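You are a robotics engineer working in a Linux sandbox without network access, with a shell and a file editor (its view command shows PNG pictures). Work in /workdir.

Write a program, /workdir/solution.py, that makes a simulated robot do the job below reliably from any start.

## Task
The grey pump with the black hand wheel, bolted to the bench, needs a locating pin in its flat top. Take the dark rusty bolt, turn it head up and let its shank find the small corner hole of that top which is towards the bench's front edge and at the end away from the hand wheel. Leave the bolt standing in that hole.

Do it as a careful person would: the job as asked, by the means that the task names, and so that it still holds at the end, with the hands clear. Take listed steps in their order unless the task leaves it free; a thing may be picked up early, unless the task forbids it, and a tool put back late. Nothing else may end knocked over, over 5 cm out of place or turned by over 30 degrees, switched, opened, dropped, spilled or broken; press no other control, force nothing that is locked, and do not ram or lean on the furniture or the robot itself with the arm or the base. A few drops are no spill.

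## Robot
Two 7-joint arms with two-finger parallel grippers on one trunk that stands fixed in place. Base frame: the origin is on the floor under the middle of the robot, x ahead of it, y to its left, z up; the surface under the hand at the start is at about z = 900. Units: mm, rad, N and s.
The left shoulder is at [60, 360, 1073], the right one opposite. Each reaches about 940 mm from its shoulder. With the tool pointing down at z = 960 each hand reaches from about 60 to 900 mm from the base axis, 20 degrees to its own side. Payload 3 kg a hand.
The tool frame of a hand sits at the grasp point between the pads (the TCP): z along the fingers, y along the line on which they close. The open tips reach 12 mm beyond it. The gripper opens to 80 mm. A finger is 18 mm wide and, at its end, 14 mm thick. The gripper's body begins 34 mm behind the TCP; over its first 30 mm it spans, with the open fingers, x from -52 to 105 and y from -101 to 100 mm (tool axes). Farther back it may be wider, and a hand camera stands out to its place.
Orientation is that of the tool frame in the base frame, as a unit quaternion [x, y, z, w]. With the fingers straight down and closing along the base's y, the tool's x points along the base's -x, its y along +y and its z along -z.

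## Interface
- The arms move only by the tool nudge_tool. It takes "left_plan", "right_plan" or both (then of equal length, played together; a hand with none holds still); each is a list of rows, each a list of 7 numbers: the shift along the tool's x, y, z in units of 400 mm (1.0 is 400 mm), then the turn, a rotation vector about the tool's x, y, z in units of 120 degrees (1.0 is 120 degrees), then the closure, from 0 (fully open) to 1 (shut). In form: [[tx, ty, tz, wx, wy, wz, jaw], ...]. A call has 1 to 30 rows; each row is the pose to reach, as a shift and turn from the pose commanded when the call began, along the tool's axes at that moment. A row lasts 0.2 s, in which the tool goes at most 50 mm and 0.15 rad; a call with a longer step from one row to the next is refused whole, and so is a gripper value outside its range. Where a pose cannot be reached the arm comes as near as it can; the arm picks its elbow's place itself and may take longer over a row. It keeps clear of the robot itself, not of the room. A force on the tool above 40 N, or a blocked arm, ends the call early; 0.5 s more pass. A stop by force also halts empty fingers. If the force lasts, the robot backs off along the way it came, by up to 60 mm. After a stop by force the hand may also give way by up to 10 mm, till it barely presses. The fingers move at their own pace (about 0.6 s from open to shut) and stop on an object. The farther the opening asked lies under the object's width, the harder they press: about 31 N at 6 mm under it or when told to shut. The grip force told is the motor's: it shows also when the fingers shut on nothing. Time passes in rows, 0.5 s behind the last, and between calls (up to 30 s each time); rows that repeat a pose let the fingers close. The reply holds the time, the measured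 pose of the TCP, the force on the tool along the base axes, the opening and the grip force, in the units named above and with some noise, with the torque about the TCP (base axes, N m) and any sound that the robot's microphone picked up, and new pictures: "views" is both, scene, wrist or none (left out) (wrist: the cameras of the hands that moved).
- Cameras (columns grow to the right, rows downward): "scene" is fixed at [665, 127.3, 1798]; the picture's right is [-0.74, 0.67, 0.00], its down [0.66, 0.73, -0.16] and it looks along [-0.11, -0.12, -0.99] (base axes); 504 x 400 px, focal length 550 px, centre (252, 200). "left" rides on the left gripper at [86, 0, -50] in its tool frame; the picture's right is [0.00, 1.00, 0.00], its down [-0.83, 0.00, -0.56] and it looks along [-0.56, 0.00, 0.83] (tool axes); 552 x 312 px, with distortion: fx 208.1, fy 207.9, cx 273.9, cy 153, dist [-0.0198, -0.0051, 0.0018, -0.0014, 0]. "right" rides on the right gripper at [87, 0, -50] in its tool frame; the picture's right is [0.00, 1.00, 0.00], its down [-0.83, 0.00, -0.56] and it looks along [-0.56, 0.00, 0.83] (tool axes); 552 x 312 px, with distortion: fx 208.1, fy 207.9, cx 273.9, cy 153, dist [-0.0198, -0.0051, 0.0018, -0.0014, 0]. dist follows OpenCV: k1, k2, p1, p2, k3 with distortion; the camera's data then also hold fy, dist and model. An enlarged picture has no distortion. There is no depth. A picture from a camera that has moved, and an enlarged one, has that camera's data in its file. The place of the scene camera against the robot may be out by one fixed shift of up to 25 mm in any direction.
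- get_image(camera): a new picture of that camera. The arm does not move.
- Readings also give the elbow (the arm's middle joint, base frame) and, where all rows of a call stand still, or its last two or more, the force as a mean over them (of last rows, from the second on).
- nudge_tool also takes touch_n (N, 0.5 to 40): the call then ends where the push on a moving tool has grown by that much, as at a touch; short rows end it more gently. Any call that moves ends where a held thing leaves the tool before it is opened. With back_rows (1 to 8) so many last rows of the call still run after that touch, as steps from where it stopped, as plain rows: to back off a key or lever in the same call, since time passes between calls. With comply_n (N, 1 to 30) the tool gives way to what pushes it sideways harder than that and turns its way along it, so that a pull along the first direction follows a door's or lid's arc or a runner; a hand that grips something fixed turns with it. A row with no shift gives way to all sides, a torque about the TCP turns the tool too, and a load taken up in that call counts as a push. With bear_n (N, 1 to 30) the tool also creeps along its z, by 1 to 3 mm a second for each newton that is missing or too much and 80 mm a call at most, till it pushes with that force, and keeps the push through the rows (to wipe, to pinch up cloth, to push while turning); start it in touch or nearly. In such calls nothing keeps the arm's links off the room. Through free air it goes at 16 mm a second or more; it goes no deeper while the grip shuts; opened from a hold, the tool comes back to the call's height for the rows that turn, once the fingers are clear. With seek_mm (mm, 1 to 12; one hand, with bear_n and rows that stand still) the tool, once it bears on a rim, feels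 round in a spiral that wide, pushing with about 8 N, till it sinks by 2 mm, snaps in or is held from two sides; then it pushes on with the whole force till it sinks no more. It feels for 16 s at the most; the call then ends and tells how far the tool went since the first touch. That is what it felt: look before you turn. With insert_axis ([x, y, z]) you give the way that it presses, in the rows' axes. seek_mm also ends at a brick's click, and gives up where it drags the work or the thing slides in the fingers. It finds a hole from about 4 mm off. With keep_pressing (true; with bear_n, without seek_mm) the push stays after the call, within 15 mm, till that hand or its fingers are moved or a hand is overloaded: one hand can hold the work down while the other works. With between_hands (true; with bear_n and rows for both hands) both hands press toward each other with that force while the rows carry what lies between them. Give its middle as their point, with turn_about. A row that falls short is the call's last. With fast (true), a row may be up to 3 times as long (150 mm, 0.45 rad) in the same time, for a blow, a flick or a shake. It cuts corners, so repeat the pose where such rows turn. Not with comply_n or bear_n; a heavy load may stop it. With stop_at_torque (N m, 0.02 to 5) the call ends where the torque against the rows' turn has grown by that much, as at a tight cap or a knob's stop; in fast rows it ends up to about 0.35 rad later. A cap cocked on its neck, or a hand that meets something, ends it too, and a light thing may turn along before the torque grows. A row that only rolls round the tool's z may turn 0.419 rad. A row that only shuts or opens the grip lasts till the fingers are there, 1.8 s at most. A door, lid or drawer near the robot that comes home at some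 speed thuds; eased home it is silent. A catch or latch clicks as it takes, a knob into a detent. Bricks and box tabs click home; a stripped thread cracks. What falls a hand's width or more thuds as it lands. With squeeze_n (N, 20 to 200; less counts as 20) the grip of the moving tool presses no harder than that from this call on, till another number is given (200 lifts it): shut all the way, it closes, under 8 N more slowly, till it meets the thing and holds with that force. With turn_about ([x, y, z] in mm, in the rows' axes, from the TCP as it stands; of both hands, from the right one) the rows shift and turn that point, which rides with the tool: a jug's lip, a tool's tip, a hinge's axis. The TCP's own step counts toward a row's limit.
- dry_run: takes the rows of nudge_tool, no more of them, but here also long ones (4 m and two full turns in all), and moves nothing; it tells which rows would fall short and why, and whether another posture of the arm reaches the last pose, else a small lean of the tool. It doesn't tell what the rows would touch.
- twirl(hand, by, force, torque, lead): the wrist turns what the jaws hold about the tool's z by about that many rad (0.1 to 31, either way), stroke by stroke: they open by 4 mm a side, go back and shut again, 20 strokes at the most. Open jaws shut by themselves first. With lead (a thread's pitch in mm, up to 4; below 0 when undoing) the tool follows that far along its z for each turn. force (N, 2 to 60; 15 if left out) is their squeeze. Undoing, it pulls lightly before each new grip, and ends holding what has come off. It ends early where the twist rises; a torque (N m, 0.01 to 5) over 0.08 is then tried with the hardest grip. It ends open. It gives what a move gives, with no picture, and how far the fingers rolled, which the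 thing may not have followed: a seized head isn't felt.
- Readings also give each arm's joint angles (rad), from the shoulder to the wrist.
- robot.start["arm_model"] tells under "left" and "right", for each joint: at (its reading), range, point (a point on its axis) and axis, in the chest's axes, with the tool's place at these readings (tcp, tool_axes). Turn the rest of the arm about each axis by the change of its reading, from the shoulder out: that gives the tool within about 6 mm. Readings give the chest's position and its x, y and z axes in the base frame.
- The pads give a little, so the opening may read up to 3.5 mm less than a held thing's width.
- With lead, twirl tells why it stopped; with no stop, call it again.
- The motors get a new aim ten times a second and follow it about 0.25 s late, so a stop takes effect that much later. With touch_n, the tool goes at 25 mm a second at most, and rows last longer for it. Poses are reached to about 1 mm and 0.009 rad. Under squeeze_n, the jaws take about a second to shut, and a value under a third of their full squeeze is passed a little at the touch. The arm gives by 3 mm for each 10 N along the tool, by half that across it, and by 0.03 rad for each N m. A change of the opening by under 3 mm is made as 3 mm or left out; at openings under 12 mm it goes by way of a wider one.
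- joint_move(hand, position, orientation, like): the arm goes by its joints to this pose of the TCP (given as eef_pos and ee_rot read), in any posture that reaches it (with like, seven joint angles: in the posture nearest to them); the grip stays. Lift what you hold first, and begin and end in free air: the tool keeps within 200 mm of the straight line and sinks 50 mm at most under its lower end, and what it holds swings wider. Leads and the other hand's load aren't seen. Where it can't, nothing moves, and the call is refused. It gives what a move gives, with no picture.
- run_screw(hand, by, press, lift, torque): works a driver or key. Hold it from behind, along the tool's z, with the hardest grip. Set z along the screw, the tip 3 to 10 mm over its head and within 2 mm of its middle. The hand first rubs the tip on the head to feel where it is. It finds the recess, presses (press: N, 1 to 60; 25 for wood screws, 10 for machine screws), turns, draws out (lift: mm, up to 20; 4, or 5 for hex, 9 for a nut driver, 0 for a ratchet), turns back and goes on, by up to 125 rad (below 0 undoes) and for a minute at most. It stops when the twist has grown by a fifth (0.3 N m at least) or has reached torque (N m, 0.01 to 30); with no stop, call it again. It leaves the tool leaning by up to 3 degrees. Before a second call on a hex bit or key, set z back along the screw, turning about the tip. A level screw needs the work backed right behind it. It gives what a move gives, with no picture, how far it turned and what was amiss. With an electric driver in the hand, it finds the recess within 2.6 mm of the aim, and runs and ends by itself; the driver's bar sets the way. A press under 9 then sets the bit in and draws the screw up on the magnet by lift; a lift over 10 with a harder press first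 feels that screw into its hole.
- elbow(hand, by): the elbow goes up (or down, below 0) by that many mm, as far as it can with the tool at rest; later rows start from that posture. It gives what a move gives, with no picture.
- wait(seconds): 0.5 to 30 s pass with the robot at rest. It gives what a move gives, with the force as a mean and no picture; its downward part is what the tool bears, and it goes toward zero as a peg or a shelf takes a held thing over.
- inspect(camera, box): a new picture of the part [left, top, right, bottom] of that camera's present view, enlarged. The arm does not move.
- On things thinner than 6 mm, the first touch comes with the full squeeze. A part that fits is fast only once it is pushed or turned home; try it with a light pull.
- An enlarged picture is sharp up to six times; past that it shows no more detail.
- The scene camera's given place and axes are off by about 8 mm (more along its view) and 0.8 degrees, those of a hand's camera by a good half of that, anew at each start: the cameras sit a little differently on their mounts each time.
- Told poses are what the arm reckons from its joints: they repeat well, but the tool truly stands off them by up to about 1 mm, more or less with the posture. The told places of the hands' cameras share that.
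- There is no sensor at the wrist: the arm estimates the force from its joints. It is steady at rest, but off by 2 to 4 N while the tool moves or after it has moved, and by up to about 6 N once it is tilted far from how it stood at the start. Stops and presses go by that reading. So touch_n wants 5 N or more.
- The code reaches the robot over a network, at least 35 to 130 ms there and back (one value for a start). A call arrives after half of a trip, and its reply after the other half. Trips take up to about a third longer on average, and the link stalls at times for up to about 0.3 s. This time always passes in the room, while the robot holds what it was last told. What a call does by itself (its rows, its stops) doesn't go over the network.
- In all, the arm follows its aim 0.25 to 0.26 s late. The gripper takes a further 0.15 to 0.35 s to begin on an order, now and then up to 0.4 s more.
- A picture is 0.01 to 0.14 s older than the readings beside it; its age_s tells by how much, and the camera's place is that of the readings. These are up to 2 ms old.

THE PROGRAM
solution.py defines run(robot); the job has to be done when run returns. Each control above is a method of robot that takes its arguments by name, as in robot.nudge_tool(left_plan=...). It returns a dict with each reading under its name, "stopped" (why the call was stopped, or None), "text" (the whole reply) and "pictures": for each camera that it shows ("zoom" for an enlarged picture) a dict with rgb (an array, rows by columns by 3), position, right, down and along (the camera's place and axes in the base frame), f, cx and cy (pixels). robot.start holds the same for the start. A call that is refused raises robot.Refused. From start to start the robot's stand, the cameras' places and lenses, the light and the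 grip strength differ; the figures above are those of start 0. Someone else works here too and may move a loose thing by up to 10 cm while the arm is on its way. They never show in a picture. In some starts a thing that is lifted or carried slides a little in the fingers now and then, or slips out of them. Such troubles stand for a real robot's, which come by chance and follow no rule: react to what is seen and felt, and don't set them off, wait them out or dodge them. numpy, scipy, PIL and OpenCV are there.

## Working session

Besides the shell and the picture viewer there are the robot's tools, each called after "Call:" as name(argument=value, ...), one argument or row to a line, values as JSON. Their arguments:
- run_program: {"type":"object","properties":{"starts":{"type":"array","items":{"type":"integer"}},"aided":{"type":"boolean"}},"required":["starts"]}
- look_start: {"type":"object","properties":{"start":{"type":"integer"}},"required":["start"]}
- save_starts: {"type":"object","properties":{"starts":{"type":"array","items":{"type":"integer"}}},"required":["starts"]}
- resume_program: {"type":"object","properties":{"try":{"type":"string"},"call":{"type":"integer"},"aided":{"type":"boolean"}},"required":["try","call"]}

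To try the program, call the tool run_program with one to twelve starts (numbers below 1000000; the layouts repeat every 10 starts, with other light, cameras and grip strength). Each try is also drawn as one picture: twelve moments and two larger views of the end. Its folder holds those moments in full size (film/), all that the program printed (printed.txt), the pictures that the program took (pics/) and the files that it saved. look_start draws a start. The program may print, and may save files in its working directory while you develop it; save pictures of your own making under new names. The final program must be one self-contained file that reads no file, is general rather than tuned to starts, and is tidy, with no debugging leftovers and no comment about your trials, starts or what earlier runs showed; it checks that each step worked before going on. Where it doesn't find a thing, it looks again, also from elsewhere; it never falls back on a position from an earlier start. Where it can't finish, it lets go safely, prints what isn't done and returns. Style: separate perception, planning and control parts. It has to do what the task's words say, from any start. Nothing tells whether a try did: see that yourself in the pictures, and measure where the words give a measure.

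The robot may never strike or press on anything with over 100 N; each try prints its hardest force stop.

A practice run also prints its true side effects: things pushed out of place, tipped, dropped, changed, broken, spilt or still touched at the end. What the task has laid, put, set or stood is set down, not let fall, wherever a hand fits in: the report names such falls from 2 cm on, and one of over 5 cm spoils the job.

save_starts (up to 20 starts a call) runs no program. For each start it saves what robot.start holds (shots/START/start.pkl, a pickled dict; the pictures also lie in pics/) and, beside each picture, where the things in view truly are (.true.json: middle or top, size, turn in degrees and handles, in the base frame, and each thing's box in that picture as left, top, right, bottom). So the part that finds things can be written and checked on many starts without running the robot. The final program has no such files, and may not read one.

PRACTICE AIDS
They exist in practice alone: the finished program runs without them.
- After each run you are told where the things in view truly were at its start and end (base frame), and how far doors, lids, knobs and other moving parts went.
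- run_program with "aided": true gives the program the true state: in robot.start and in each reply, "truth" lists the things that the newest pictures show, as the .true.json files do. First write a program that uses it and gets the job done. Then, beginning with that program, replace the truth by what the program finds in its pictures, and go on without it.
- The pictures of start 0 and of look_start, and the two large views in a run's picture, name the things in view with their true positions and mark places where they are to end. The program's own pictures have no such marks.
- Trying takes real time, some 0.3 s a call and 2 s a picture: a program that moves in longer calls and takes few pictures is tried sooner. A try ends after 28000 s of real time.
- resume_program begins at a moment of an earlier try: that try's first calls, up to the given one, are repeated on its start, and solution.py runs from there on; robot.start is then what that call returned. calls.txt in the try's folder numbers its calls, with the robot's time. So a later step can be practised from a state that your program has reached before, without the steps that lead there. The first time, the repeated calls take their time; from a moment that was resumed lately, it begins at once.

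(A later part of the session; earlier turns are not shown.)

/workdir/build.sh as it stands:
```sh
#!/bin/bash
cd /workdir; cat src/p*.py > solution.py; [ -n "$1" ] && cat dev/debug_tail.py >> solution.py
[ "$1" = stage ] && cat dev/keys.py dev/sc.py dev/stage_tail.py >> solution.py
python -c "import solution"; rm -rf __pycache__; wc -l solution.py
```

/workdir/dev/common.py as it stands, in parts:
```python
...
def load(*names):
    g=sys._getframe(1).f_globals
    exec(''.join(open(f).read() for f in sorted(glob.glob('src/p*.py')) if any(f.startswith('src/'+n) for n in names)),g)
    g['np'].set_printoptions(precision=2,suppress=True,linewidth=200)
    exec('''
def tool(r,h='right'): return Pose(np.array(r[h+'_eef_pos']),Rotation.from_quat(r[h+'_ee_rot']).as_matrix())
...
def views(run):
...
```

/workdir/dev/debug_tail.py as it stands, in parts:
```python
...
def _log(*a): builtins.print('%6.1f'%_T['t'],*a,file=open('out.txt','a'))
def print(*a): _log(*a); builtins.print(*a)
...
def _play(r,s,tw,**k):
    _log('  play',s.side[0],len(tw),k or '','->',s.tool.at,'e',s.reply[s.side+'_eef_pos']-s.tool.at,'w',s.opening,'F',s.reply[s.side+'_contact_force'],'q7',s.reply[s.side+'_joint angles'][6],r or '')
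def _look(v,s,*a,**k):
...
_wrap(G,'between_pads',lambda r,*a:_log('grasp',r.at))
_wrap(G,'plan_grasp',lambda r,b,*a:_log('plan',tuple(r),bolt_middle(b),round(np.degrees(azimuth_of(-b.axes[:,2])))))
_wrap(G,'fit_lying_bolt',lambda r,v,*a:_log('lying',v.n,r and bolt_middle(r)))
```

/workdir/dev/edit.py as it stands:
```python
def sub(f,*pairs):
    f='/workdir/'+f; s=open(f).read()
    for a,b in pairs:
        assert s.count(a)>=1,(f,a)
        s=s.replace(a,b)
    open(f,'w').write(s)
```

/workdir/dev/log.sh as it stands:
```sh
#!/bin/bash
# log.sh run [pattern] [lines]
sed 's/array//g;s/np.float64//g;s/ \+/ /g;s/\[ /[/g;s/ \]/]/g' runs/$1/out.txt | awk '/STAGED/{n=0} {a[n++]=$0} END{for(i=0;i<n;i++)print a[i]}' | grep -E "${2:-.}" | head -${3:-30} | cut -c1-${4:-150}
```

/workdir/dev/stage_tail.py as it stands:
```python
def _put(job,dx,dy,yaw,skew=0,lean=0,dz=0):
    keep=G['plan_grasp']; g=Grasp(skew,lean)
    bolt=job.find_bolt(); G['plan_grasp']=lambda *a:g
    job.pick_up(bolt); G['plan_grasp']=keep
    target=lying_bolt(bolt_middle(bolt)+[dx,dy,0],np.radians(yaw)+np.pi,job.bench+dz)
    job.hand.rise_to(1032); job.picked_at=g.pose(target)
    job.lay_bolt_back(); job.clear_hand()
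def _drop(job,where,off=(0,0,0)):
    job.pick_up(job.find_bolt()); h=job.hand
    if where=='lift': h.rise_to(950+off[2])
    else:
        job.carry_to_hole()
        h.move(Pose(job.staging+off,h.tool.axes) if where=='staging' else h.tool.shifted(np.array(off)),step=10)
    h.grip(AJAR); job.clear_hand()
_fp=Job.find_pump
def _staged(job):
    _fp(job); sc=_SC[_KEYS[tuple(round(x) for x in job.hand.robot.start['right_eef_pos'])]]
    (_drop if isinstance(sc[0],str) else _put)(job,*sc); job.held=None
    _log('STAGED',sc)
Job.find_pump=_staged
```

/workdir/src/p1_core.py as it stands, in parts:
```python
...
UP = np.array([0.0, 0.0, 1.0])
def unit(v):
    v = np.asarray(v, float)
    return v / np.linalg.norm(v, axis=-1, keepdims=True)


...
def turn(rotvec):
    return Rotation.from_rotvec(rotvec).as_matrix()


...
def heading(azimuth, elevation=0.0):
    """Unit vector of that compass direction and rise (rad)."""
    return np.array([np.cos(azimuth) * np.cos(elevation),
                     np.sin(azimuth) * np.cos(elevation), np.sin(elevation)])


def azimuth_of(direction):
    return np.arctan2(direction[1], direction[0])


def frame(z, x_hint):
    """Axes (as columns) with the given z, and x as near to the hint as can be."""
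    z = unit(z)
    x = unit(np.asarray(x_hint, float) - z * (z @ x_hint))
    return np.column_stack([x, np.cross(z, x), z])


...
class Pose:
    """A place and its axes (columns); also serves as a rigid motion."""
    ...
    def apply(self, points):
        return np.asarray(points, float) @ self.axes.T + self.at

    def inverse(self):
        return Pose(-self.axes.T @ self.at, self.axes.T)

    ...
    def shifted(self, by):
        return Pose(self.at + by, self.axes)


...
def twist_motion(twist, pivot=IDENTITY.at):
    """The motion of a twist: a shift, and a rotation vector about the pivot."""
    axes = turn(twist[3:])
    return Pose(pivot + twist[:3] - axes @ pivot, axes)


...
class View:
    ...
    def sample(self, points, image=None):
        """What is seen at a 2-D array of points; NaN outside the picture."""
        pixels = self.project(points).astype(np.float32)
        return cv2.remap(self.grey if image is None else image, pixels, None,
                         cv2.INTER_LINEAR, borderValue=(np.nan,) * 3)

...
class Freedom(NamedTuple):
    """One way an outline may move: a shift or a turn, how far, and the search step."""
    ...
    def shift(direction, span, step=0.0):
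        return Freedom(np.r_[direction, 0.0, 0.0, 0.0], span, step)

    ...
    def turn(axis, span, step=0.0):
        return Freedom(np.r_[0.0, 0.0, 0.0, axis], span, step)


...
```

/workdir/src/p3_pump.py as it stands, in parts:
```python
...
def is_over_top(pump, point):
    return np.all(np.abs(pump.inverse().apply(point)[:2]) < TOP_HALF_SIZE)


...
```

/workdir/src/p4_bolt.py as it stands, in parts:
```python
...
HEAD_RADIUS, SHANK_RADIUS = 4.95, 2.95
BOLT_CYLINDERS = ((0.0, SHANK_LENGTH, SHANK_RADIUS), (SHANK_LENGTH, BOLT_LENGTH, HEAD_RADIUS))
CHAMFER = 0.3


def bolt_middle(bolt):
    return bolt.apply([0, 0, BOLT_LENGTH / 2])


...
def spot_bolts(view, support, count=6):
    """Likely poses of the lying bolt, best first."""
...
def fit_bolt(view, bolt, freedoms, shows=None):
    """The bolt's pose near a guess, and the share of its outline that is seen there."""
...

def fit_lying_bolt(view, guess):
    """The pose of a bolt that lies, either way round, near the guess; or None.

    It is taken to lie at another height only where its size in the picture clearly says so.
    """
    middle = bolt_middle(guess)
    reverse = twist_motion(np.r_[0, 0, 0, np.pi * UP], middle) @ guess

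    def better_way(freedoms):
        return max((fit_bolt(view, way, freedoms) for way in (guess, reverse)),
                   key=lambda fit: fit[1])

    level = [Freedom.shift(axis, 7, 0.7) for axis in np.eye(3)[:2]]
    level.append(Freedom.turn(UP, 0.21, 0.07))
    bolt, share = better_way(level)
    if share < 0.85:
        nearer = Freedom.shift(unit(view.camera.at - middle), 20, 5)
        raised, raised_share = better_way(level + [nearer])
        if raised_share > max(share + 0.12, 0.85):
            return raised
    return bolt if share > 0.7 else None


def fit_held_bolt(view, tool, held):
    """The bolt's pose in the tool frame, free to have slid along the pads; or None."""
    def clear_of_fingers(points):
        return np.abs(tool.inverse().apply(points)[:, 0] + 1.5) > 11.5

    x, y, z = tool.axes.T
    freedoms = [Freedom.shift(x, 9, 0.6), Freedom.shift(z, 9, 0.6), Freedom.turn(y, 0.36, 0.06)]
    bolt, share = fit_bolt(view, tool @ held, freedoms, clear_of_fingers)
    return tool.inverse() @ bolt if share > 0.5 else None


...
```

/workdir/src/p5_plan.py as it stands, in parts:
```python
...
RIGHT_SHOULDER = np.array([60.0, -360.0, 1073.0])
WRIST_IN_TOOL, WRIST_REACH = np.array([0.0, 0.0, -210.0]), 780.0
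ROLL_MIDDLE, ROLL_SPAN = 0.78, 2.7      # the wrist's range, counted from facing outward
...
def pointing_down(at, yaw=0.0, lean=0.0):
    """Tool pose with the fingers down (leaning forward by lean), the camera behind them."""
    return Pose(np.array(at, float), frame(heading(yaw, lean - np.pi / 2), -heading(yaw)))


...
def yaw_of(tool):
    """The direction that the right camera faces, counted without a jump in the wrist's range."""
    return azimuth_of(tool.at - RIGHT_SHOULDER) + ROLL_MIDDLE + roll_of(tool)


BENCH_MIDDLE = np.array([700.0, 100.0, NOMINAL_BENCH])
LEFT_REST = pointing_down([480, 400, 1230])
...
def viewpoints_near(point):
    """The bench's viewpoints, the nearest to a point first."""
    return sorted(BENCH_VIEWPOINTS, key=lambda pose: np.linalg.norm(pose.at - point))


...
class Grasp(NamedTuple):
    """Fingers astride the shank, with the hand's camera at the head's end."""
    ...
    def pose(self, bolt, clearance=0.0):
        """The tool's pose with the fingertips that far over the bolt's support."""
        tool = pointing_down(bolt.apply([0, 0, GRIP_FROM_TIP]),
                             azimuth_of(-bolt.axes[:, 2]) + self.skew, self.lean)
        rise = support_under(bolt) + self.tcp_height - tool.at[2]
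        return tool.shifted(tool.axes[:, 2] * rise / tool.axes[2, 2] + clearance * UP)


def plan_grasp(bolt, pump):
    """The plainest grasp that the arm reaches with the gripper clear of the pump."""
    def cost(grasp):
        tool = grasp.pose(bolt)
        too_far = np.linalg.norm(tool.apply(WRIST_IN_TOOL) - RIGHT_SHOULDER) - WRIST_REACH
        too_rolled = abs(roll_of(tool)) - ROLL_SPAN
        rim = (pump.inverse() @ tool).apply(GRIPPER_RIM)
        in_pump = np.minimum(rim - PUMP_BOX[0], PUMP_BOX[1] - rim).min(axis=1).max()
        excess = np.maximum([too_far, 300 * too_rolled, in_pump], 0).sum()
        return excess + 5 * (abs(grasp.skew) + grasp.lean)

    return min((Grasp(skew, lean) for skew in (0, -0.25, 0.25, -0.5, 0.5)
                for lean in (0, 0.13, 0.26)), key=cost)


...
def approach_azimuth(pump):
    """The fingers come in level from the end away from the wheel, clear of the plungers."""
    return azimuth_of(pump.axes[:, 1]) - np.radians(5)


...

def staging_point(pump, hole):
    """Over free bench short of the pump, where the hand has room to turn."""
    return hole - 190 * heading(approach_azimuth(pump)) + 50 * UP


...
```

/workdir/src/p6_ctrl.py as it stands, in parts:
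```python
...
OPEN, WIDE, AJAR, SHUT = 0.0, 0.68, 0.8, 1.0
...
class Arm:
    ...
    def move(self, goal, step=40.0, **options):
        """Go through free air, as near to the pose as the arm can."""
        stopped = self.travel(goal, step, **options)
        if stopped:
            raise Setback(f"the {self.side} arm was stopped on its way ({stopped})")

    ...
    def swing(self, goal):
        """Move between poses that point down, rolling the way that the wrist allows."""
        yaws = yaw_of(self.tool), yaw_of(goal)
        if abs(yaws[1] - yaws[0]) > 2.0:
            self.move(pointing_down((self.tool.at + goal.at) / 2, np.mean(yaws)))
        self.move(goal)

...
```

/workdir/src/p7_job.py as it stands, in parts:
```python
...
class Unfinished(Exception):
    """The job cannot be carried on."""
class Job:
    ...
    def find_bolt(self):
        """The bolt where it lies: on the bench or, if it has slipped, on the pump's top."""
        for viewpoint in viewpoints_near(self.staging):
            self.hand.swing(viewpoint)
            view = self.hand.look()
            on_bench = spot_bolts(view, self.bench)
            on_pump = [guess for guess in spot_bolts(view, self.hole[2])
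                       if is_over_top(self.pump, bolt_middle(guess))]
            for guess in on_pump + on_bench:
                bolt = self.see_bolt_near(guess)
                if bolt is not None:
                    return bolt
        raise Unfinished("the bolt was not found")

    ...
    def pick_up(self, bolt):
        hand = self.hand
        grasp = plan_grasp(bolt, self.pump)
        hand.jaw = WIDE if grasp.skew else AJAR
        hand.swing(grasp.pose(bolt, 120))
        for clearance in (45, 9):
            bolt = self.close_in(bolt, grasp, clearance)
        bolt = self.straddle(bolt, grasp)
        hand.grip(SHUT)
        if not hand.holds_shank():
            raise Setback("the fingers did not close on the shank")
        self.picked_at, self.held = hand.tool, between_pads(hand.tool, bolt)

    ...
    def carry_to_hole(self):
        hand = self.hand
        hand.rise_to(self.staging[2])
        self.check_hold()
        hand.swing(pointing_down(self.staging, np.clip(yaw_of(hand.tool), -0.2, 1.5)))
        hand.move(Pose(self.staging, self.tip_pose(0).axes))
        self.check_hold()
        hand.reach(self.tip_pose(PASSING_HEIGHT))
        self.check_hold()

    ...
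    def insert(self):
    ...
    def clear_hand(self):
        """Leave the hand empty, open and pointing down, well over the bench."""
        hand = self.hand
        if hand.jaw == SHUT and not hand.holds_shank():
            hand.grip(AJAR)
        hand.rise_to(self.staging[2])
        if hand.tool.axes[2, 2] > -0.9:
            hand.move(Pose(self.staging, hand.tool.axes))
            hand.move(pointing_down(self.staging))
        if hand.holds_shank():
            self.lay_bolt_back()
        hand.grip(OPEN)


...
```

```bash
cd /workdir; dev/log.sh 014_start1 'spot|fit|plan|lying' 30 120 | tail -12;  for s in 0 9 10; do echo == $s; dev/log.sh 014_start$s 'fit|plan|lying [0-9]+ \[' 300 130 | grep -B3 -E 'lying' | grep -v '^--' | tail -22 | head -14; done
```

```text
 10.7 spot 4 [[764.0, -115.0], [721.0, 29.0], [648.0, 24.0], [697.0, 15.0], [837.0, 155.0], [859.0, 155.0]]
 10.7 spot 4 [[757.0, 73.0], [637.0, -304.0], [705.0, -106.0], [796.0, 164.0], [795.0, 193.0], [650.0, -19.0]]
 10.7 fit 5 [799.68 166.2 986.02] [-0.61 -0.79 0.06] 0.72
 10.7 fit 5 [799.44 166.6 986.02] [0.58 0.81 0.06] 0.44
 10.7 fit 5 [801.53 168.28 984.65] [-0.61 -0.79 0.06] 0.72
 10.7 fit 5 [795.61 161.64 990.02] [0.54 0.84 0.06] 0.36
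 10.7 lying 5 [799.68 166.2 986.02]
== 0
 47.9 fit 15 [599.09 73.81 904.14] [-0.99 0.13 0.06] 0.71
 47.9 fit 15 [599.06 68.75 911.48] [0.98 -0.21 0.06] 0.74
 47.9 fit 15 [599.01 68.29 912.16] [-0.99 0.14 0.06] 0.72
 47.9 lying 15 [599.13 73.81 904.14]
 66.8 fit 16 [605.56 75.62 904.14] [-0.98 0.17 0.06] 0.69
 66.8 fit 16 [598.53 77.04 900.65] [0.98 -0.18 0.06] 0.74
 66.8 fit 16 [603.98 76.05 901.1] [-0.98 0.17 0.06] 0.67
 66.8 lying 16 [601.89 76.27 904.14]
 71.2 fit 17 [609.29 74.98 904.14] [-0.98 0.17 0.06] 0.69
 71.2 fit 17 [598.39 76.95 901.41] [0.98 -0.18 0.06] 0.76
 71.2 fit 17 [602.76 76.18 901.59] [-0.98 0.17 0.06] 0.62
 71.2 lying 17 [602.4 76.2 904.14]
 75.9 fit 18 [608.98 74.89 904.02] [-0.98 0.17 0.06] 0.67
 75.9 fit 18 [597.87 76.91 901.46] [0.98 -0.18 0.06] 0.75
== 9
 51.0 fit 16 [599.99 73. 903.27] [0.97 -0.22 0.06] 0.75
 51.0 fit 16 [599.59 66.8 912.] [-0.99 0.13 0.06] 0.71
 51.0 fit 16 [599.74 67.31 911.26] [0.97 -0.22 0.06] 0.75
 51.0 lying 16 [599.99 73. 903.27]
 69.2 fit 17 [605.14 72.85 903.27] [-0.98 0.17 0.06] 0.64
 69.2 fit 17 [597.58 74.41 899.16] [0.98 -0.18 0.06] 0.74
 69.2 fit 17 [603.35 73.31 900.49] [-0.98 0.17 0.06] 0.69
 69.2 lying 17 [602.06 73.4 903.27]
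 72.5 fit 18 [609.36 72.31 903.27] [-0.98 0.17 0.06] 0.66
 72.5 fit 18 [597.81 74.44 900.63] [0.98 -0.18 0.06] 0.75
 72.5 fit 18 [594.89 74.94 894.98] [-0.99 0.14 0.06] 0.67
 72.5 lying 18 [602.56 73.54 903.27]
 77.2 fit 19 [611.41 72.03 903.92] [-0.98 0.17 0.06] 0.67
 77.2 fit 19 [598.25 74.43 901.32] [0.98 -0.18 0.06] 0.73
== 10
 85.3 fit 15 [674.45 83.26 900.33] [0.18 0.98 0.06] 0.62
 85.3 lying 15 [672.66 73.4 904.45]
 98.2 fit 21 [600.04 73.06 904.45] [0.98 -0.21 0.06] 0.75
 98.2 fit 21 [599.74 66.29 913.99] [-0.99 0.13 0.06] 0.71
 98.2 fit 21 [599.89 68.29 911.17] [0.98 -0.21 0.06] 0.77
 98.2 lying 21 [600.04 73.06 904.45]
 115.3 fit 22 [604.4 72.84 904.45] [-0.98 0.17 0.06] 0.67
 115.3 fit 22 [596.64 74.35 900.02] [0.98 -0.18 0.06] 0.73
 115.3 fit 22 [602.27 73.32 900.97] [-0.98 0.17 0.06] 0.71
 115.3 lying 22 [601.2 73.43 904.45]
 118.7 fit 23 [608.51 72.11 904.45] [-0.98 0.17 0.06] 0.71
 118.7 fit 23 [597.35 74.05 901.41] [0.98 -0.17 0.06] 0.73
 118.7 fit 23 [595.79 74.31 896.5] [-0.98 0.17 0.06] 0.7
 118.7 lying 23 [602.26 73.26 904.45]
```

```bash
cd /workdir; cat > dev/pick.py <<'E'
import sys,cv2,numpy as np
out,cols=sys.argv[1],int(sys.argv[2]); ims=[]
for a in sys.argv[3:]:
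    r,s,n=a.split(':'); im=cv2.imread(f'runs/{r}_start{s}/v{int(n):03d}.png'); im=(255*(im/255.)**0.6).astype(np.uint8)
    im=cv2.resize(im,None,fx=.72,fy=.72,interpolation=cv2.INTER_AREA)
    cv2.putText(im,a,(3,12),0,0.45,(0,255,255)); ims.append(cv2.copyMakeBorder(im,0,2,0,2,0))
while len(ims)%cols: ims.append(ims[0]*0)
cv2.imwrite(out,np.vstack([np.hstack(ims[i:i+cols]) for i in range(0,len(ims),cols)]))
E
dev/log.sh 014_start8 'lying|plan|Setb' 40 100 | grep -v None | head -24; python dev/pick.py /tmp/a.png 4 014:0:11 014:0:15 014:0:17 014:1:5 014:9:15 014:10:10 014:10:15 014:0:5 014:8:9 014:8:10 014:8:11 014:8:12
```

```text
 52.5 lying 13 [672.82 24.04 905.09]
 52.5 plan (0, 0) [672.82 24.04 905.09] 79
 64.2 lying 14 [674.03 22.98 905.09]
 67.6 Setback: the bolt is no longer where it was seen.
 76.5 lying 20 [693.93 -59.74 905.09]
 76.5 plan (0, 0) [693.93 -59.74 905.09] 99
 90.5 lying 21 [696.88 -60.34 905.09]
 96.6 lying 22 [696.44 -58.32 905.09]
 99.2 lying 23 [696.64 -57.95 905.09]
 103.9 lying 24 [697.4 -61.23 904.42]
 108.2 lying 25 [697. -60.05 905.02]
 111.0 Setback: the fingers did not close on the shank.
 120.6 lying 27 [673.05 23.86 905.09]
 120.6 plan (0, 0) [673.05 23.86 905.09] 79
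 130.6 lying 28 [674.01 22.72 905.09]
 133.8 Setback: the bolt is no longer where it was seen.
 142.8 lying 33 [673.12 23.82 905.09]
 142.8 plan (0, 0) [673.12 23.82 905.09] 77
 154.2 lying 34 [674.11 23.21 905.09]
 157.4 Setback: the bolt is no longer where it was seen.
 166.4 lying 39 [673.21 24.11 905.09]
 166.4 plan (0, 0) [673.21 24.11 905.09] 77
 178.2 lying 40 [673.99 23.17 905.09]
 181.4 Setback: the bolt is no longer where it was seen.Traceback (most recent call last):
  File "/workdir/dev/pick.py", line 8, in <module>
    cv2.imwrite(out,np.vstack([np.hstack(ims[i:i+cols]) for i in range(0,len(ims),cols)]))
                               ~~~~~~~~~^^^^^^^^^^^^^^^
    return _nx.concatenate(arrs, 1, dtype=dtype, casting=casting)
           ~~~~~~~~~~~~~~~^^^^^^^^^^^^^^^^^^^^^^^^^^^^^^^^^^^^^^^
ValueError: all the input array dimensions except for the concatenation axis must match exactly, but along dimension 0, the array at index 0 has size 229 and the array at index 1 has size 227
```

View /tmp/a.png

```text
The path /tmp/a.png does not exist. Please provide a valid path.
```

```bash
cd /workdir; sed -i 's/cv2.resize(im,None,fx=.72,fy=.72,interpolation=cv2.INTER_AREA)/cv2.resize(im,(400,226),interpolation=cv2.INTER_AREA)/' dev/pick.py; python dev/pick.py /tmp/a.png 4 014:0:11 014:0:15 014:0:17 014:1:5 014:9:15 014:10:10 014:10:15 014:0:5 014:8:13 014:8:20 014:8:22 014:8:25
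```

```text
(no output)
```

View /tmp/a.png

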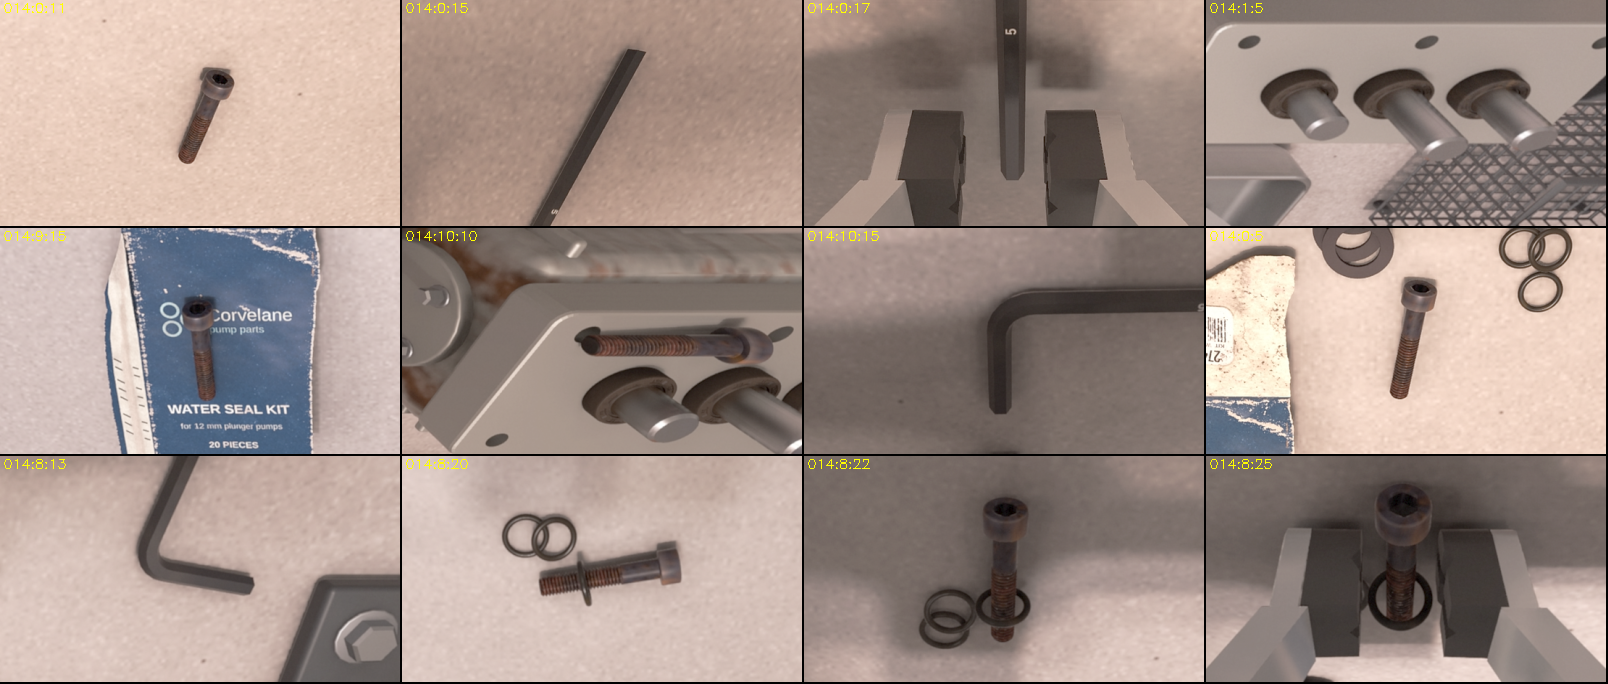

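```bash
cd /workdir; cat > dev/t10.py <<'E'
import sys; sys.path.insert(0,'dev')
from common import *
load('p0','p1','p2','p3','p4','p5')
def feats(v,b):
    eye=b.inverse().apply(v.camera.at); f=azimuth_of(eye)
    def patch(z0,z1,r,angs): return b.apply(np.array([[r*heading(f+a)+z*UP for a in angs] for z in np.linspace(z0,z1,24)]))
    th=np.nanmedian(v.sample(patch(3,17,2.95,np.linspace(-.7,.7,7)),v.rgb).reshape(-1,3),axis=0)
    tm=np.nanmean(v.sample(patch(3,17,2.95,np.linspace(-.7,.7,7)),v.rgb).reshape(-1,3),axis=0)
    hd=np.nanmean(v.sample(patch(24,33,2.95,np.linspace(-.7,.7,7)),v.rgb).reshape(-1,3),axis=0)
    bg=np.median(v.rgb.reshape(-1,3),axis=0)
    lg=lambda c:np.log((c[0]+2)/(c[1]+2)); lb=lambda c:np.log((c[0]+2)/(c[2]+2))
    return [lg(tm),lg(tm)-lg(hd),lg(tm)-lg(bg),lb(tm),lb(tm)-lb(hd),lb(tm)-lb(bg),tm.mean()]
rows=[]
for d in sorted(glob.glob('runs/01[234]_*')):
    V=views(d); L=open(d+'/out.txt').read(); seen={}
    for n,m,a,s in re.findall(r'fit (\d+) \[([^\]]*)\] \[([^\]]*)\] ([\d.]+)',L):
        n=int(n); m=np.array(m.split(),float); a=np.array(a.split(),float)
        if V[n].side!='right': continue
        seen.setdefault(n,[]).append((float(s),m,a))
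    for n,fs in seen.items():
        s,m,a=max(fs[:2],key=lambda f:f[0]); a=unit(a)
        b=Pose(m-20*a,frame(a,UP)); rows.append((d[5:],n,s,m,feats(V[n],b)))
pickle.dump(rows,open('/tmp/rows.pkl','wb'))
nom=np.array([r[4] for r in rows if not r[0].startswith('014')])
print('nominal',len(nom)); print(np.percentile(nom,[0,5,50,100],axis=0))
o=[r for r in rows if r[0].startswith('014')]
o.sort(key=lambda r:-r[4][2])
for r in o:
    if r[2]<0.85 and (r[4][2]>0.03 or r[4][1]>0.06): print(r[0],r[1],r[2],r[3].round(),np.array(r[4]))
hi=np.array([r[4] for r in o if r[2]>=0.85]); print(len(hi),np.percentile(hi,[0,5,50,100],axis=0))
print(len(o))
E
python dev/t10.py 2>&1 | tail -60
```

```text
nominal 101
[[ 0.35  0.12  0.21  0.47  0.23  0.28  8.87]
 [ 0.37  0.14  0.23  0.51  0.25  0.31 13.27]
 [ 0.43  0.19  0.27  0.61  0.3   0.36 19.38]
 [ 0.54  0.24  0.35  0.76  0.45  0.46 38.51]]
014_start6 16 0.82 [728. -68. 904.] [ 0.5   0.27  0.32  0.76  0.48  0.45 23.15]
014_start8 23 0.83 [697. -58. 905.] [ 0.48  0.21  0.32  0.66  0.34  0.42 10.4 ]
014_start8 24 0.74 [697. -61. 904.] [ 0.48  0.17  0.29  0.64  0.28  0.38 10.4 ]
014_start9 5 0.79 [715. -66. 903.] [ 0.42  0.23  0.29  0.56  0.41  0.4  32.16]
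014_start3 13 0.78 [757. -36. 905.] [ 0.35  0.24  0.29  0.44  0.42  0.38 26.58]
014_start9 6 0.82 [713. -65. 908.] [ 0.43  0.14  0.29  0.57  0.28  0.37 19.34]
014_start10 5 0.81 [715. -65. 904.] [ 0.46  0.22  0.28  0.66  0.42  0.4  31.65]
014_start9 15 0.65 [ 789. -142.  903.] [ 0.42  0.22  0.28  0.56  0.39  0.38 31.28]
014_start8 25 0.74 [697. -60. 905.] [ 0.44  0.12  0.28  0.59  0.21  0.36 10.03]
014_start7 13 0.82 [672. -55. 905.] [ 0.47  0.26  0.27  0.67  0.46  0.37 20.65]
014_start0 11 0.57 [783.   4. 904.] [ 0.48  0.2   0.27  0.71  0.36  0.35 33.04]
014_start8 46 0.66 [696. -60. 905.] [ 0.41  0.19  0.24  0.58  0.37  0.35 24.08]
014_start9 14 0.57 [758. 157. 903.] [0.25 0.12 0.12 0.32 0.16 0.17 7.39]
014_start8 20 0.84 [694. -60. 905.] [ 0.24 -0.05  0.08  0.28 -0.14  0.05 32.2 ]
014_start8 14 0.71 [674.  23. 905.] [ 0.24  0.01  0.07  0.31 -0.02  0.05 12.34]
014_start10 15 0.71 [673.  73. 904.] [ 0.24  0.    0.05  0.32 -0.04  0.05 14.2 ]
014_start8 29 0.49 [675.  22. 905.] [ 0.22 -0.01  0.05  0.3  -0.03  0.05 16.64]
014_start8 35 0.49 [676.  30. 905.] [ 0.23  0.03  0.05  0.32  0.04  0.07 16.54]
014_start10 16 0.57 [671.  73. 904.] [ 0.23 -0.    0.05  0.33 -0.02  0.05 18.27]
014_start8 53 0.71 [674.  23. 905.] [ 0.23  0.01  0.05  0.29 -0.02  0.03 13.56]
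014_start8 49 0.46 [811. 141. 905.] [ 0.21 -0.12  0.05  0.32 -0.19  0.08 58.72]
014_start8 34 0.71 [674.  23. 905.] [ 0.22 -0.    0.05  0.31 -0.    0.05 13.9 ]
014_start8 28 0.71 [674.  23. 905.] [ 0.24  0.    0.05  0.3  -0.02  0.05 12.65]
014_start8 41 0.48 [675.  22. 905.] [ 0.21 -0.01  0.04  0.29 -0.03  0.04 18.5 ]
014_start8 40 0.71 [674.  23. 905.] [ 0.22  0.    0.04  0.29 -0.01  0.04 15.87]
014_start8 15 0.47 [675.  21. 905.] [ 0.21 -0.01  0.03  0.29 -0.03  0.06 18.33]
69 [[ 0.33  0.14  0.23  0.42  0.22  0.3   9.84]
 [ 0.38  0.15  0.24  0.5   0.25  0.33 11.23]
 [ 0.44  0.21  0.29  0.61  0.35  0.39 17.13]
 [ 0.57  0.33  0.39  0.85  0.5   0.54 36.2 ]]
162
```

```bash
cd /workdir; head -c 1500 runs/014_start5/calls.txt; echo; dev/log.sh 014_start5 'play r|plan' 40 120 | tail -9; echo;  dev/log.sh 014_start6 'play r|plan|Setb' 12 120;echo;  dev/log.sh 014_start11 'play r|plan|Setb' 200 120 | tail -9; echo; dev/log.sh 014_start10 'play r|plan|Setb' 7 120
```

```text
1 2.2 s nudge_tool
2 4.3 s nudge_tool
3 4.4 s inspect
4 8.2 s nudge_tool
5 8.4 s get_image
6 8.7 s inspect
7 11.1 s nudge_tool
8 11.2 s get_image
9 13.3 s inspect
10 14.8 s nudge_tool
11 18.9 s nudge_tool
12 19.0 s inspect
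13 21.6 s nudge_tool
14 21.7 s inspect
15 23.3 s nudge_tool
16 25.8 s nudge_tool
17 25.9 s inspect
18 28.1 s nudge_tool
19 29.9 s nudge_tool
20 33.6 s nudge_tool
21 37.2 s nudge_tool
22 38.8 s nudge_tool
23 44.3 s nudge_tool
24 46.3 s nudge_tool
25 48.1 s nudge_tool
26 50.6 s nudge_tool
27 54.2 s nudge_tool
28 57.9 s nudge_tool
29 58.0 s get_image
30 60.3 s inspect
31 64.0 s nudge_tool
32 67.7 s nudge_tool
33 71.7 s nudge_tool
34 71.9 s inspect
35 74.4 s nudge_tool
36 74.6 s inspect
37 76.1 s nudge_tool
38 78.5 s nudge_tool
39 78.7 s inspect
40 80.8 s nudge_tool
41 82.7 s nudge_tool
42 86.3 s nudge_tool
43 91.8 s nudge_tool
44 92.7 s nudge_tool

 71.7 play r 17 {'touch_n': 12} -> [747.09 -103.49 957.56] e [0.11 -0.11 0.44] w 15.9 F [1.8, -0.4, 3.1] q7 -2.583 
 74.4 play r 9 {'touch_n': 12} -> [747.43 -102.86 921.56] e [0.17 -0.74 -0.56] w 15.9 F [1.1, -0.5, 2.2] q7 -2.571 
 76.1 play r 4 -> [748.51 -102.57 916.56] e [0.09 -1.43 0.34] w 15.9 F [0.8, 0.2, 1.6] q7 -2.573 
 78.5 play r 12 {'touch_n': 5.0} -> [748.5 -104.1 912.6] e [0. 0. 0.] w 15.7 F [0.8, -1.4, 2.5] q7 -2.571 stopped in row
 80.8 play r 5 -> [748.41 -103.01 912.48] e [0.09 -1.09 0.12] w 4.6 F [1.0, -1.1, 1.8] q7 -2.571 
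 82.7 play r 6 -> [748.41 -103.01 1032.26] e [-0.11 -1.69 -0.16] w 4.6 F [1.6, -1.0, 2.1] q7 -2.611 
 86.3 play r 15 -> [701.01 -82.79 1032.26] e [0.39 -1.91 0.04] w 4.6 F [1.4, -1.0, 1.6] q7 -0.998 
 91.8 play r 28 -> [704.9 -85.3 1040.3] e [0. 0. 0.] w 4.6 F [0.8, 0.5, -3.2] q7 -2.342 stopped in row 24 (right hand): 
 92.7 play r 2 -> [704.7 -84.7 1039.5] e [0. 0. 0.] w 4.6 F [1.4, -0.7, -0.1] q7 -2.365 stopped in row 2 (right hand): t

 48.3 play r 12 -> [660. -90. 1090.] e [0.2 0.8 0.] w 79.9 F [-1.0, 0.8, -0.3] q7 0.447 
 48.3 plan (-0.25, 0.26) [749.49 214.04 986.5] 62
 53.2 play r 9 -> [716.7 108.6 1108.6] e [0. 0. 0.] w 25.6 F [-1.1, 0.3, 0.3] q7 0.093 
 54.5 play r 26 {'touch_n': 12} -> [717.6 115.2 1101.6] e [0. 0. 0.] w 25.6 F [-1.6, 0.5, -1.0] q7 0.066 
 55.5 play r 25 {'touch_n': 12} -> [717.3 118. 1098.7] e [0. 0. 0.] w 25.6 F [-1.4, 0.6, 0.2] q7 0.056 
 55.5 Setback: the right arm cannot reach its pose.
 57.8 play r 5 -> [717.3 118. 1098.7] e [0. 0. -0.2] w 79.9 F [-1.3, 0.7, 0.1] q7 0.056 
 61.1 play r 7 -> [660. -90. 1090.] e [0.6 -0.3 0.7] w 79.9 F [0.6, 0.4, 0.8] q7 0.401 
 61.1 plan (-0.25, 0.26) [749.57 214.79 986.5] 64
 66.3 play r 9 -> [716.9 107.5 1106.4] e [0. 0. 0.] w 25.4 F [-1.4, -0.4, 0.1] q7 0.052 
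 67.2 play r 27 {'touch_n': 12} -> [717. 109.9 1103.9] e [0. 0. 0.] w 25.4 F [-0.3, 0.6, -1.1] q7 0.04 
 68.2 play r 26 {'touch_n': 12} -> [716.8 113.1 1100.1] e [0. 0. 0.] w 25.4 F [-1.4, -0.1, 0.0] q7 0.033 

 110.1 play r 5 -> [767.6 8.6 1033.04] e [-0.7 -0.5 -0.64] w 79.6 F [-0.3, -1.8, 2.3] q7 0.14 
 111.8 play r 5 -> [764.2 5. 1035.5] e [0. 0. 0.] w 79.6 F [-0.9, 1.7, 3.4] q7 0.145 
 111.8 plan (0.5, 0.13) [765.8 8.94 905.16] -3
 116.2 play r 2 -> [764.8 6. 1035.6] e [0. 0. 0.] w 25.2 F [0.0, 0.7, 1.7] q7 0.133 
 117.3 play r 17 {'touch_n': 12} -> [766.1 6.9 1026.3] e [0. 0. 0.] w 25.2 F [-0.7, -0.7, 1.9] q7 0.129 
 118.3 play r 15 {'touch_n': 12} -> [766.9 8.4 1021.2] e [0. 0. 0.] w 25.2 F [-1.0, 1.8, 2.9] q7 0.124 
 118.3 Setback: the right arm cannot reach its pose.
 119.2 play r 2 -> [766.9 8.4 1033.04] e [0. -0.4 -0.44] w 25.2 F [-0.1, -0.6, 4.0] q7 0.138 
 121.4 play r 5 -> [766.9 8.4 1033.04] e [-0.1 -0.4 -0.54] w 80.0 F [-0.1, -0.6, 4.1] q7 0.138 

 50.9 play r 4 -> [660. -90. 1090.] e [0.6 -0.1 0.4] w 80.1 F [1.2, 0.8, -0.5] q7 0.45 
 50.9 plan (0.5, 0) [718.47 175.45 986.45] -87
 55.3 play r 10 -> [694.7 71.2 1104.] e [0. 0. 0.] w 25.7 F [0.2, 2.3, -0.7] q7 1.218 
 56.3 play r 27 {'touch_n': 12} -> [694.2 73.9 1100.9] e [0. 0. 0.] w 25.7 F [1.0, 1.2, -2.5] q7 1.236 
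 57.3 play r 26 {'touch_n': 12} -> [692.7 76.8 1097.6] e [0. 0. 0.] w 25.7 F [0.5, 0.6, -2.2] q7 1.257 
 57.3 Setback: the right arm cannot reach its pose.
 59.7 play r 5 -> [692.7 76.8 1097.6] e [0.1 0. 0.1] w 79.9 F [0.6, 0.6, -2.2] q7 1.257 
```

View /workdir/runs/014_start5/film.png

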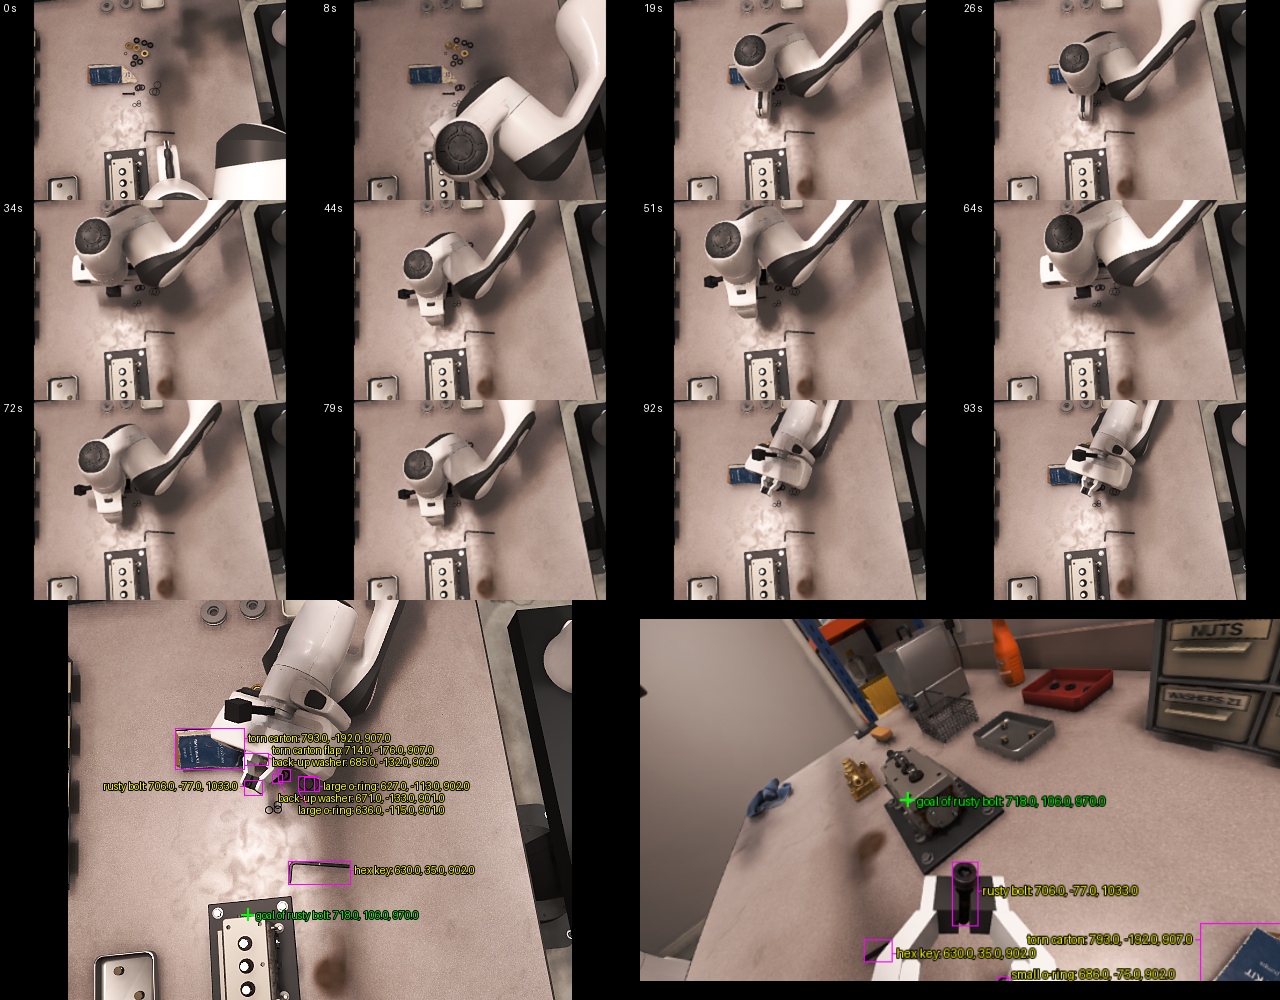

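```bash
cd /workdir; python - <<'E'
import sys; sys.path.insert(0,'dev')
from edit import sub
s=open('src/p4_bolt.py').read()
a=s.index("def fit_lying_bolt"); b=s.index("def fit_held_bolt")
s=s[:a]+'''def looks_rusty(view, bolt):
    """Whether the thread is seen clearly redder than the plain shank, as its rust makes it."""
    facing = azimuth_of(bolt.inverse().apply(view.camera.at))
    girth = np.array([SHANK_RADIUS * heading(facing + a) for a in np.linspace(-0.7, 0.7, 7)])

    def redness(stretch):
        patch = girth + np.linspace(*stretch, 24)[:, None, None] * UP
        red, _, blue = np.nan_to_num(view.sample(bolt.apply(patch), view.rgb)).mean(axis=(0, 1))
        return np.log((red + 2) / (blue + 2))

    return redness(THREAD) - redness(PLAIN_SHANK) > 0.13


def fit_lying_bolt(view, guess):
    """The pose of the rusty bolt lying, either way round, near the guess; or None.

    It is taken to lie at another height only where its size in the picture clearly says so.
    """
    middle = bolt_middle(guess)
    reverse = twist_motion(np.r_[0, 0, 0, np.pi * UP], middle) @ guess

    def better_way(freedoms):
        fits = [fit_bolt(view, way, freedoms) for way in (guess, reverse)]
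        return max((fit for fit in fits if looks_rusty(view, fit[0])),
                   key=lambda fit: fit[1], default=(None, 0.0))

    level = [Freedom.shift(axis, 7, 0.7) for axis in np.eye(3)[:2]]
    level.append(Freedom.turn(UP, 0.21, 0.07))
    bolt, share = better_way(level)
    if share < 0.85:
        nearer = Freedom.shift(unit(view.camera.at - middle), 20, 5)
        raised, raised_share = better_way(level + [nearer])
        if raised_share > max(share + 0.12, 0.8):
            return raised
    return bolt if share > 0.5 else None


'''+s[b:]
open('src/p4_bolt.py','w').write(s)
sub('src/p4_bolt.py',("CHAMFER = 0.3\n","CHAMFER = 0.3\nTHREAD, PLAIN_SHANK = (3.0, 17.0), (24.0, 33.0)     # stretches along z\n"))
sub('src/p5_plan.py',
("-210.0]), 780.0","-210.0]), 785.0"),
('''BENCH_MIDDLE =''','''def overreach(tool):
    """By how far the right wrist would have to come nearer to its shoulder, on the level."""
    x, y, z = tool.apply(WRIST_IN_TOOL) - RIGHT_SHOULDER
    return max(0.0, np.hypot(x, y) - np.sqrt(WRIST_REACH ** 2 - z ** 2))


def within_reach(tool):
    return tool.shifted(-overreach(tool) * heading(azimuth_of(tool.at - RIGHT_SHOULDER)))


BENCH_MIDDLE ='''),
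('''the gripper clear of the pump."""''','''the gripper clear of the pump; or None."""'''),
('''        too_far = np.linalg.norm(tool.apply(WRIST_IN_TOOL) - RIGHT_SHOULDER) - WRIST_REACH
''',''),
("np.maximum([too_far, 300 * too_rolled, in_pump], 0)","np.maximum([overreach(tool), 300 * too_rolled, in_pump], 0)"),
('''    return min((Grasp(skew, lean) for skew in (0, -0.25, 0.25, -0.5, 0.5)
                for lean in (0, 0.13, 0.26)), key=cost)
''','''    best = min((Grasp(skew, lean) for skew in (0, -0.25, 0.25, -0.5, 0.5)
                for lean in (0, 0.13, 0.26)), key=cost)
    return best if cost(best) < 35 else None
'''),
('''def staging_point(pump, hole):
    """Over free bench short of the pump, where the hand has room to turn."""
    return hole - 190 * heading(approach_azimuth(pump)) + 50 * UP
''','''def staging_pose(pump, hole):
    """Short of the pump, where the hand has room to turn between pointing down and level.

    The turn starts with the camera facing across the approach, which keeps the elbow up.
    """
    approach = approach_azimuth(pump)
    return pointing_down(hole - 190 * heading(approach) + 50 * UP, approach - np.pi / 2)
'''))
sub('src/p7_job.py',
("staging_point(","staging_pose("),
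("viewpoints_near(self.staging)","viewpoints_near(self.staging.at)"),
("self.staging[2]","self.staging.at[2]"),
("Pose(self.staging,","Pose(self.staging.at,"),
("hand.move(pointing_down(self.staging))","hand.move(self.staging)"),
("hand.swing(pointing_down(self.staging, np.clip(yaw_of(hand.tool), -0.2, 1.5)))","hand.swing(self.staging)"),
('''            on_bench = spot_bolts(view, self.bench)
''','''            on_bench = [guess for guess in spot_bolts(view, self.bench)
                        if not is_over_top(self.pump, bolt_middle(guess))]
'''),
("on_pump + on_bench","on_bench + on_pump"),
('''        hand.jaw = WIDE if''','''        if grasp is None:
            raise Unfinished("the bolt lies where the fingers cannot get at it")
        hand.jaw = WIDE if'''),
("hand.swing(grasp.pose(bolt, 120))","hand.swing(within_reach(grasp.pose(bolt, 120)))"))
sub('dev/debug_tail.py',
("'q7',s.reply[s.side+'_joint angles'][6]","'q',np.round(s.reply[s.side+'_joint angles'],1),'elb',round(s.reply[s.side+'_elbow'][2])"),
("_log('plan',tuple(r),","_log('plan',r and tuple(r),"))
sub('dev/stage_tail.py',("Pose(job.staging+off","Pose(job.staging.at+off"))
E
cat > dev/sc.py <<'E'
_SC={0:(70,70,-7,0,.26),1:(100,0,-7,0,.26),2:(0,200,20,0,.26,82),3:(40,30,258,np.pi),4:(10,30,90),5:(30,10,180),6:(10,0,-75),7:(-95,60,135),8:('staging',(30,20,0)),9:(70,-77,0,0,0,14),10:('lift',(0,0,20)),11:(-10,99,-5)}
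E
sed -i 's/2:(0,200,20,0,.26,82)/2:(18,222,0,0,.26,82)/' dev/sc.py; ./build.sh stage
```

```text
1091 solution.py
```

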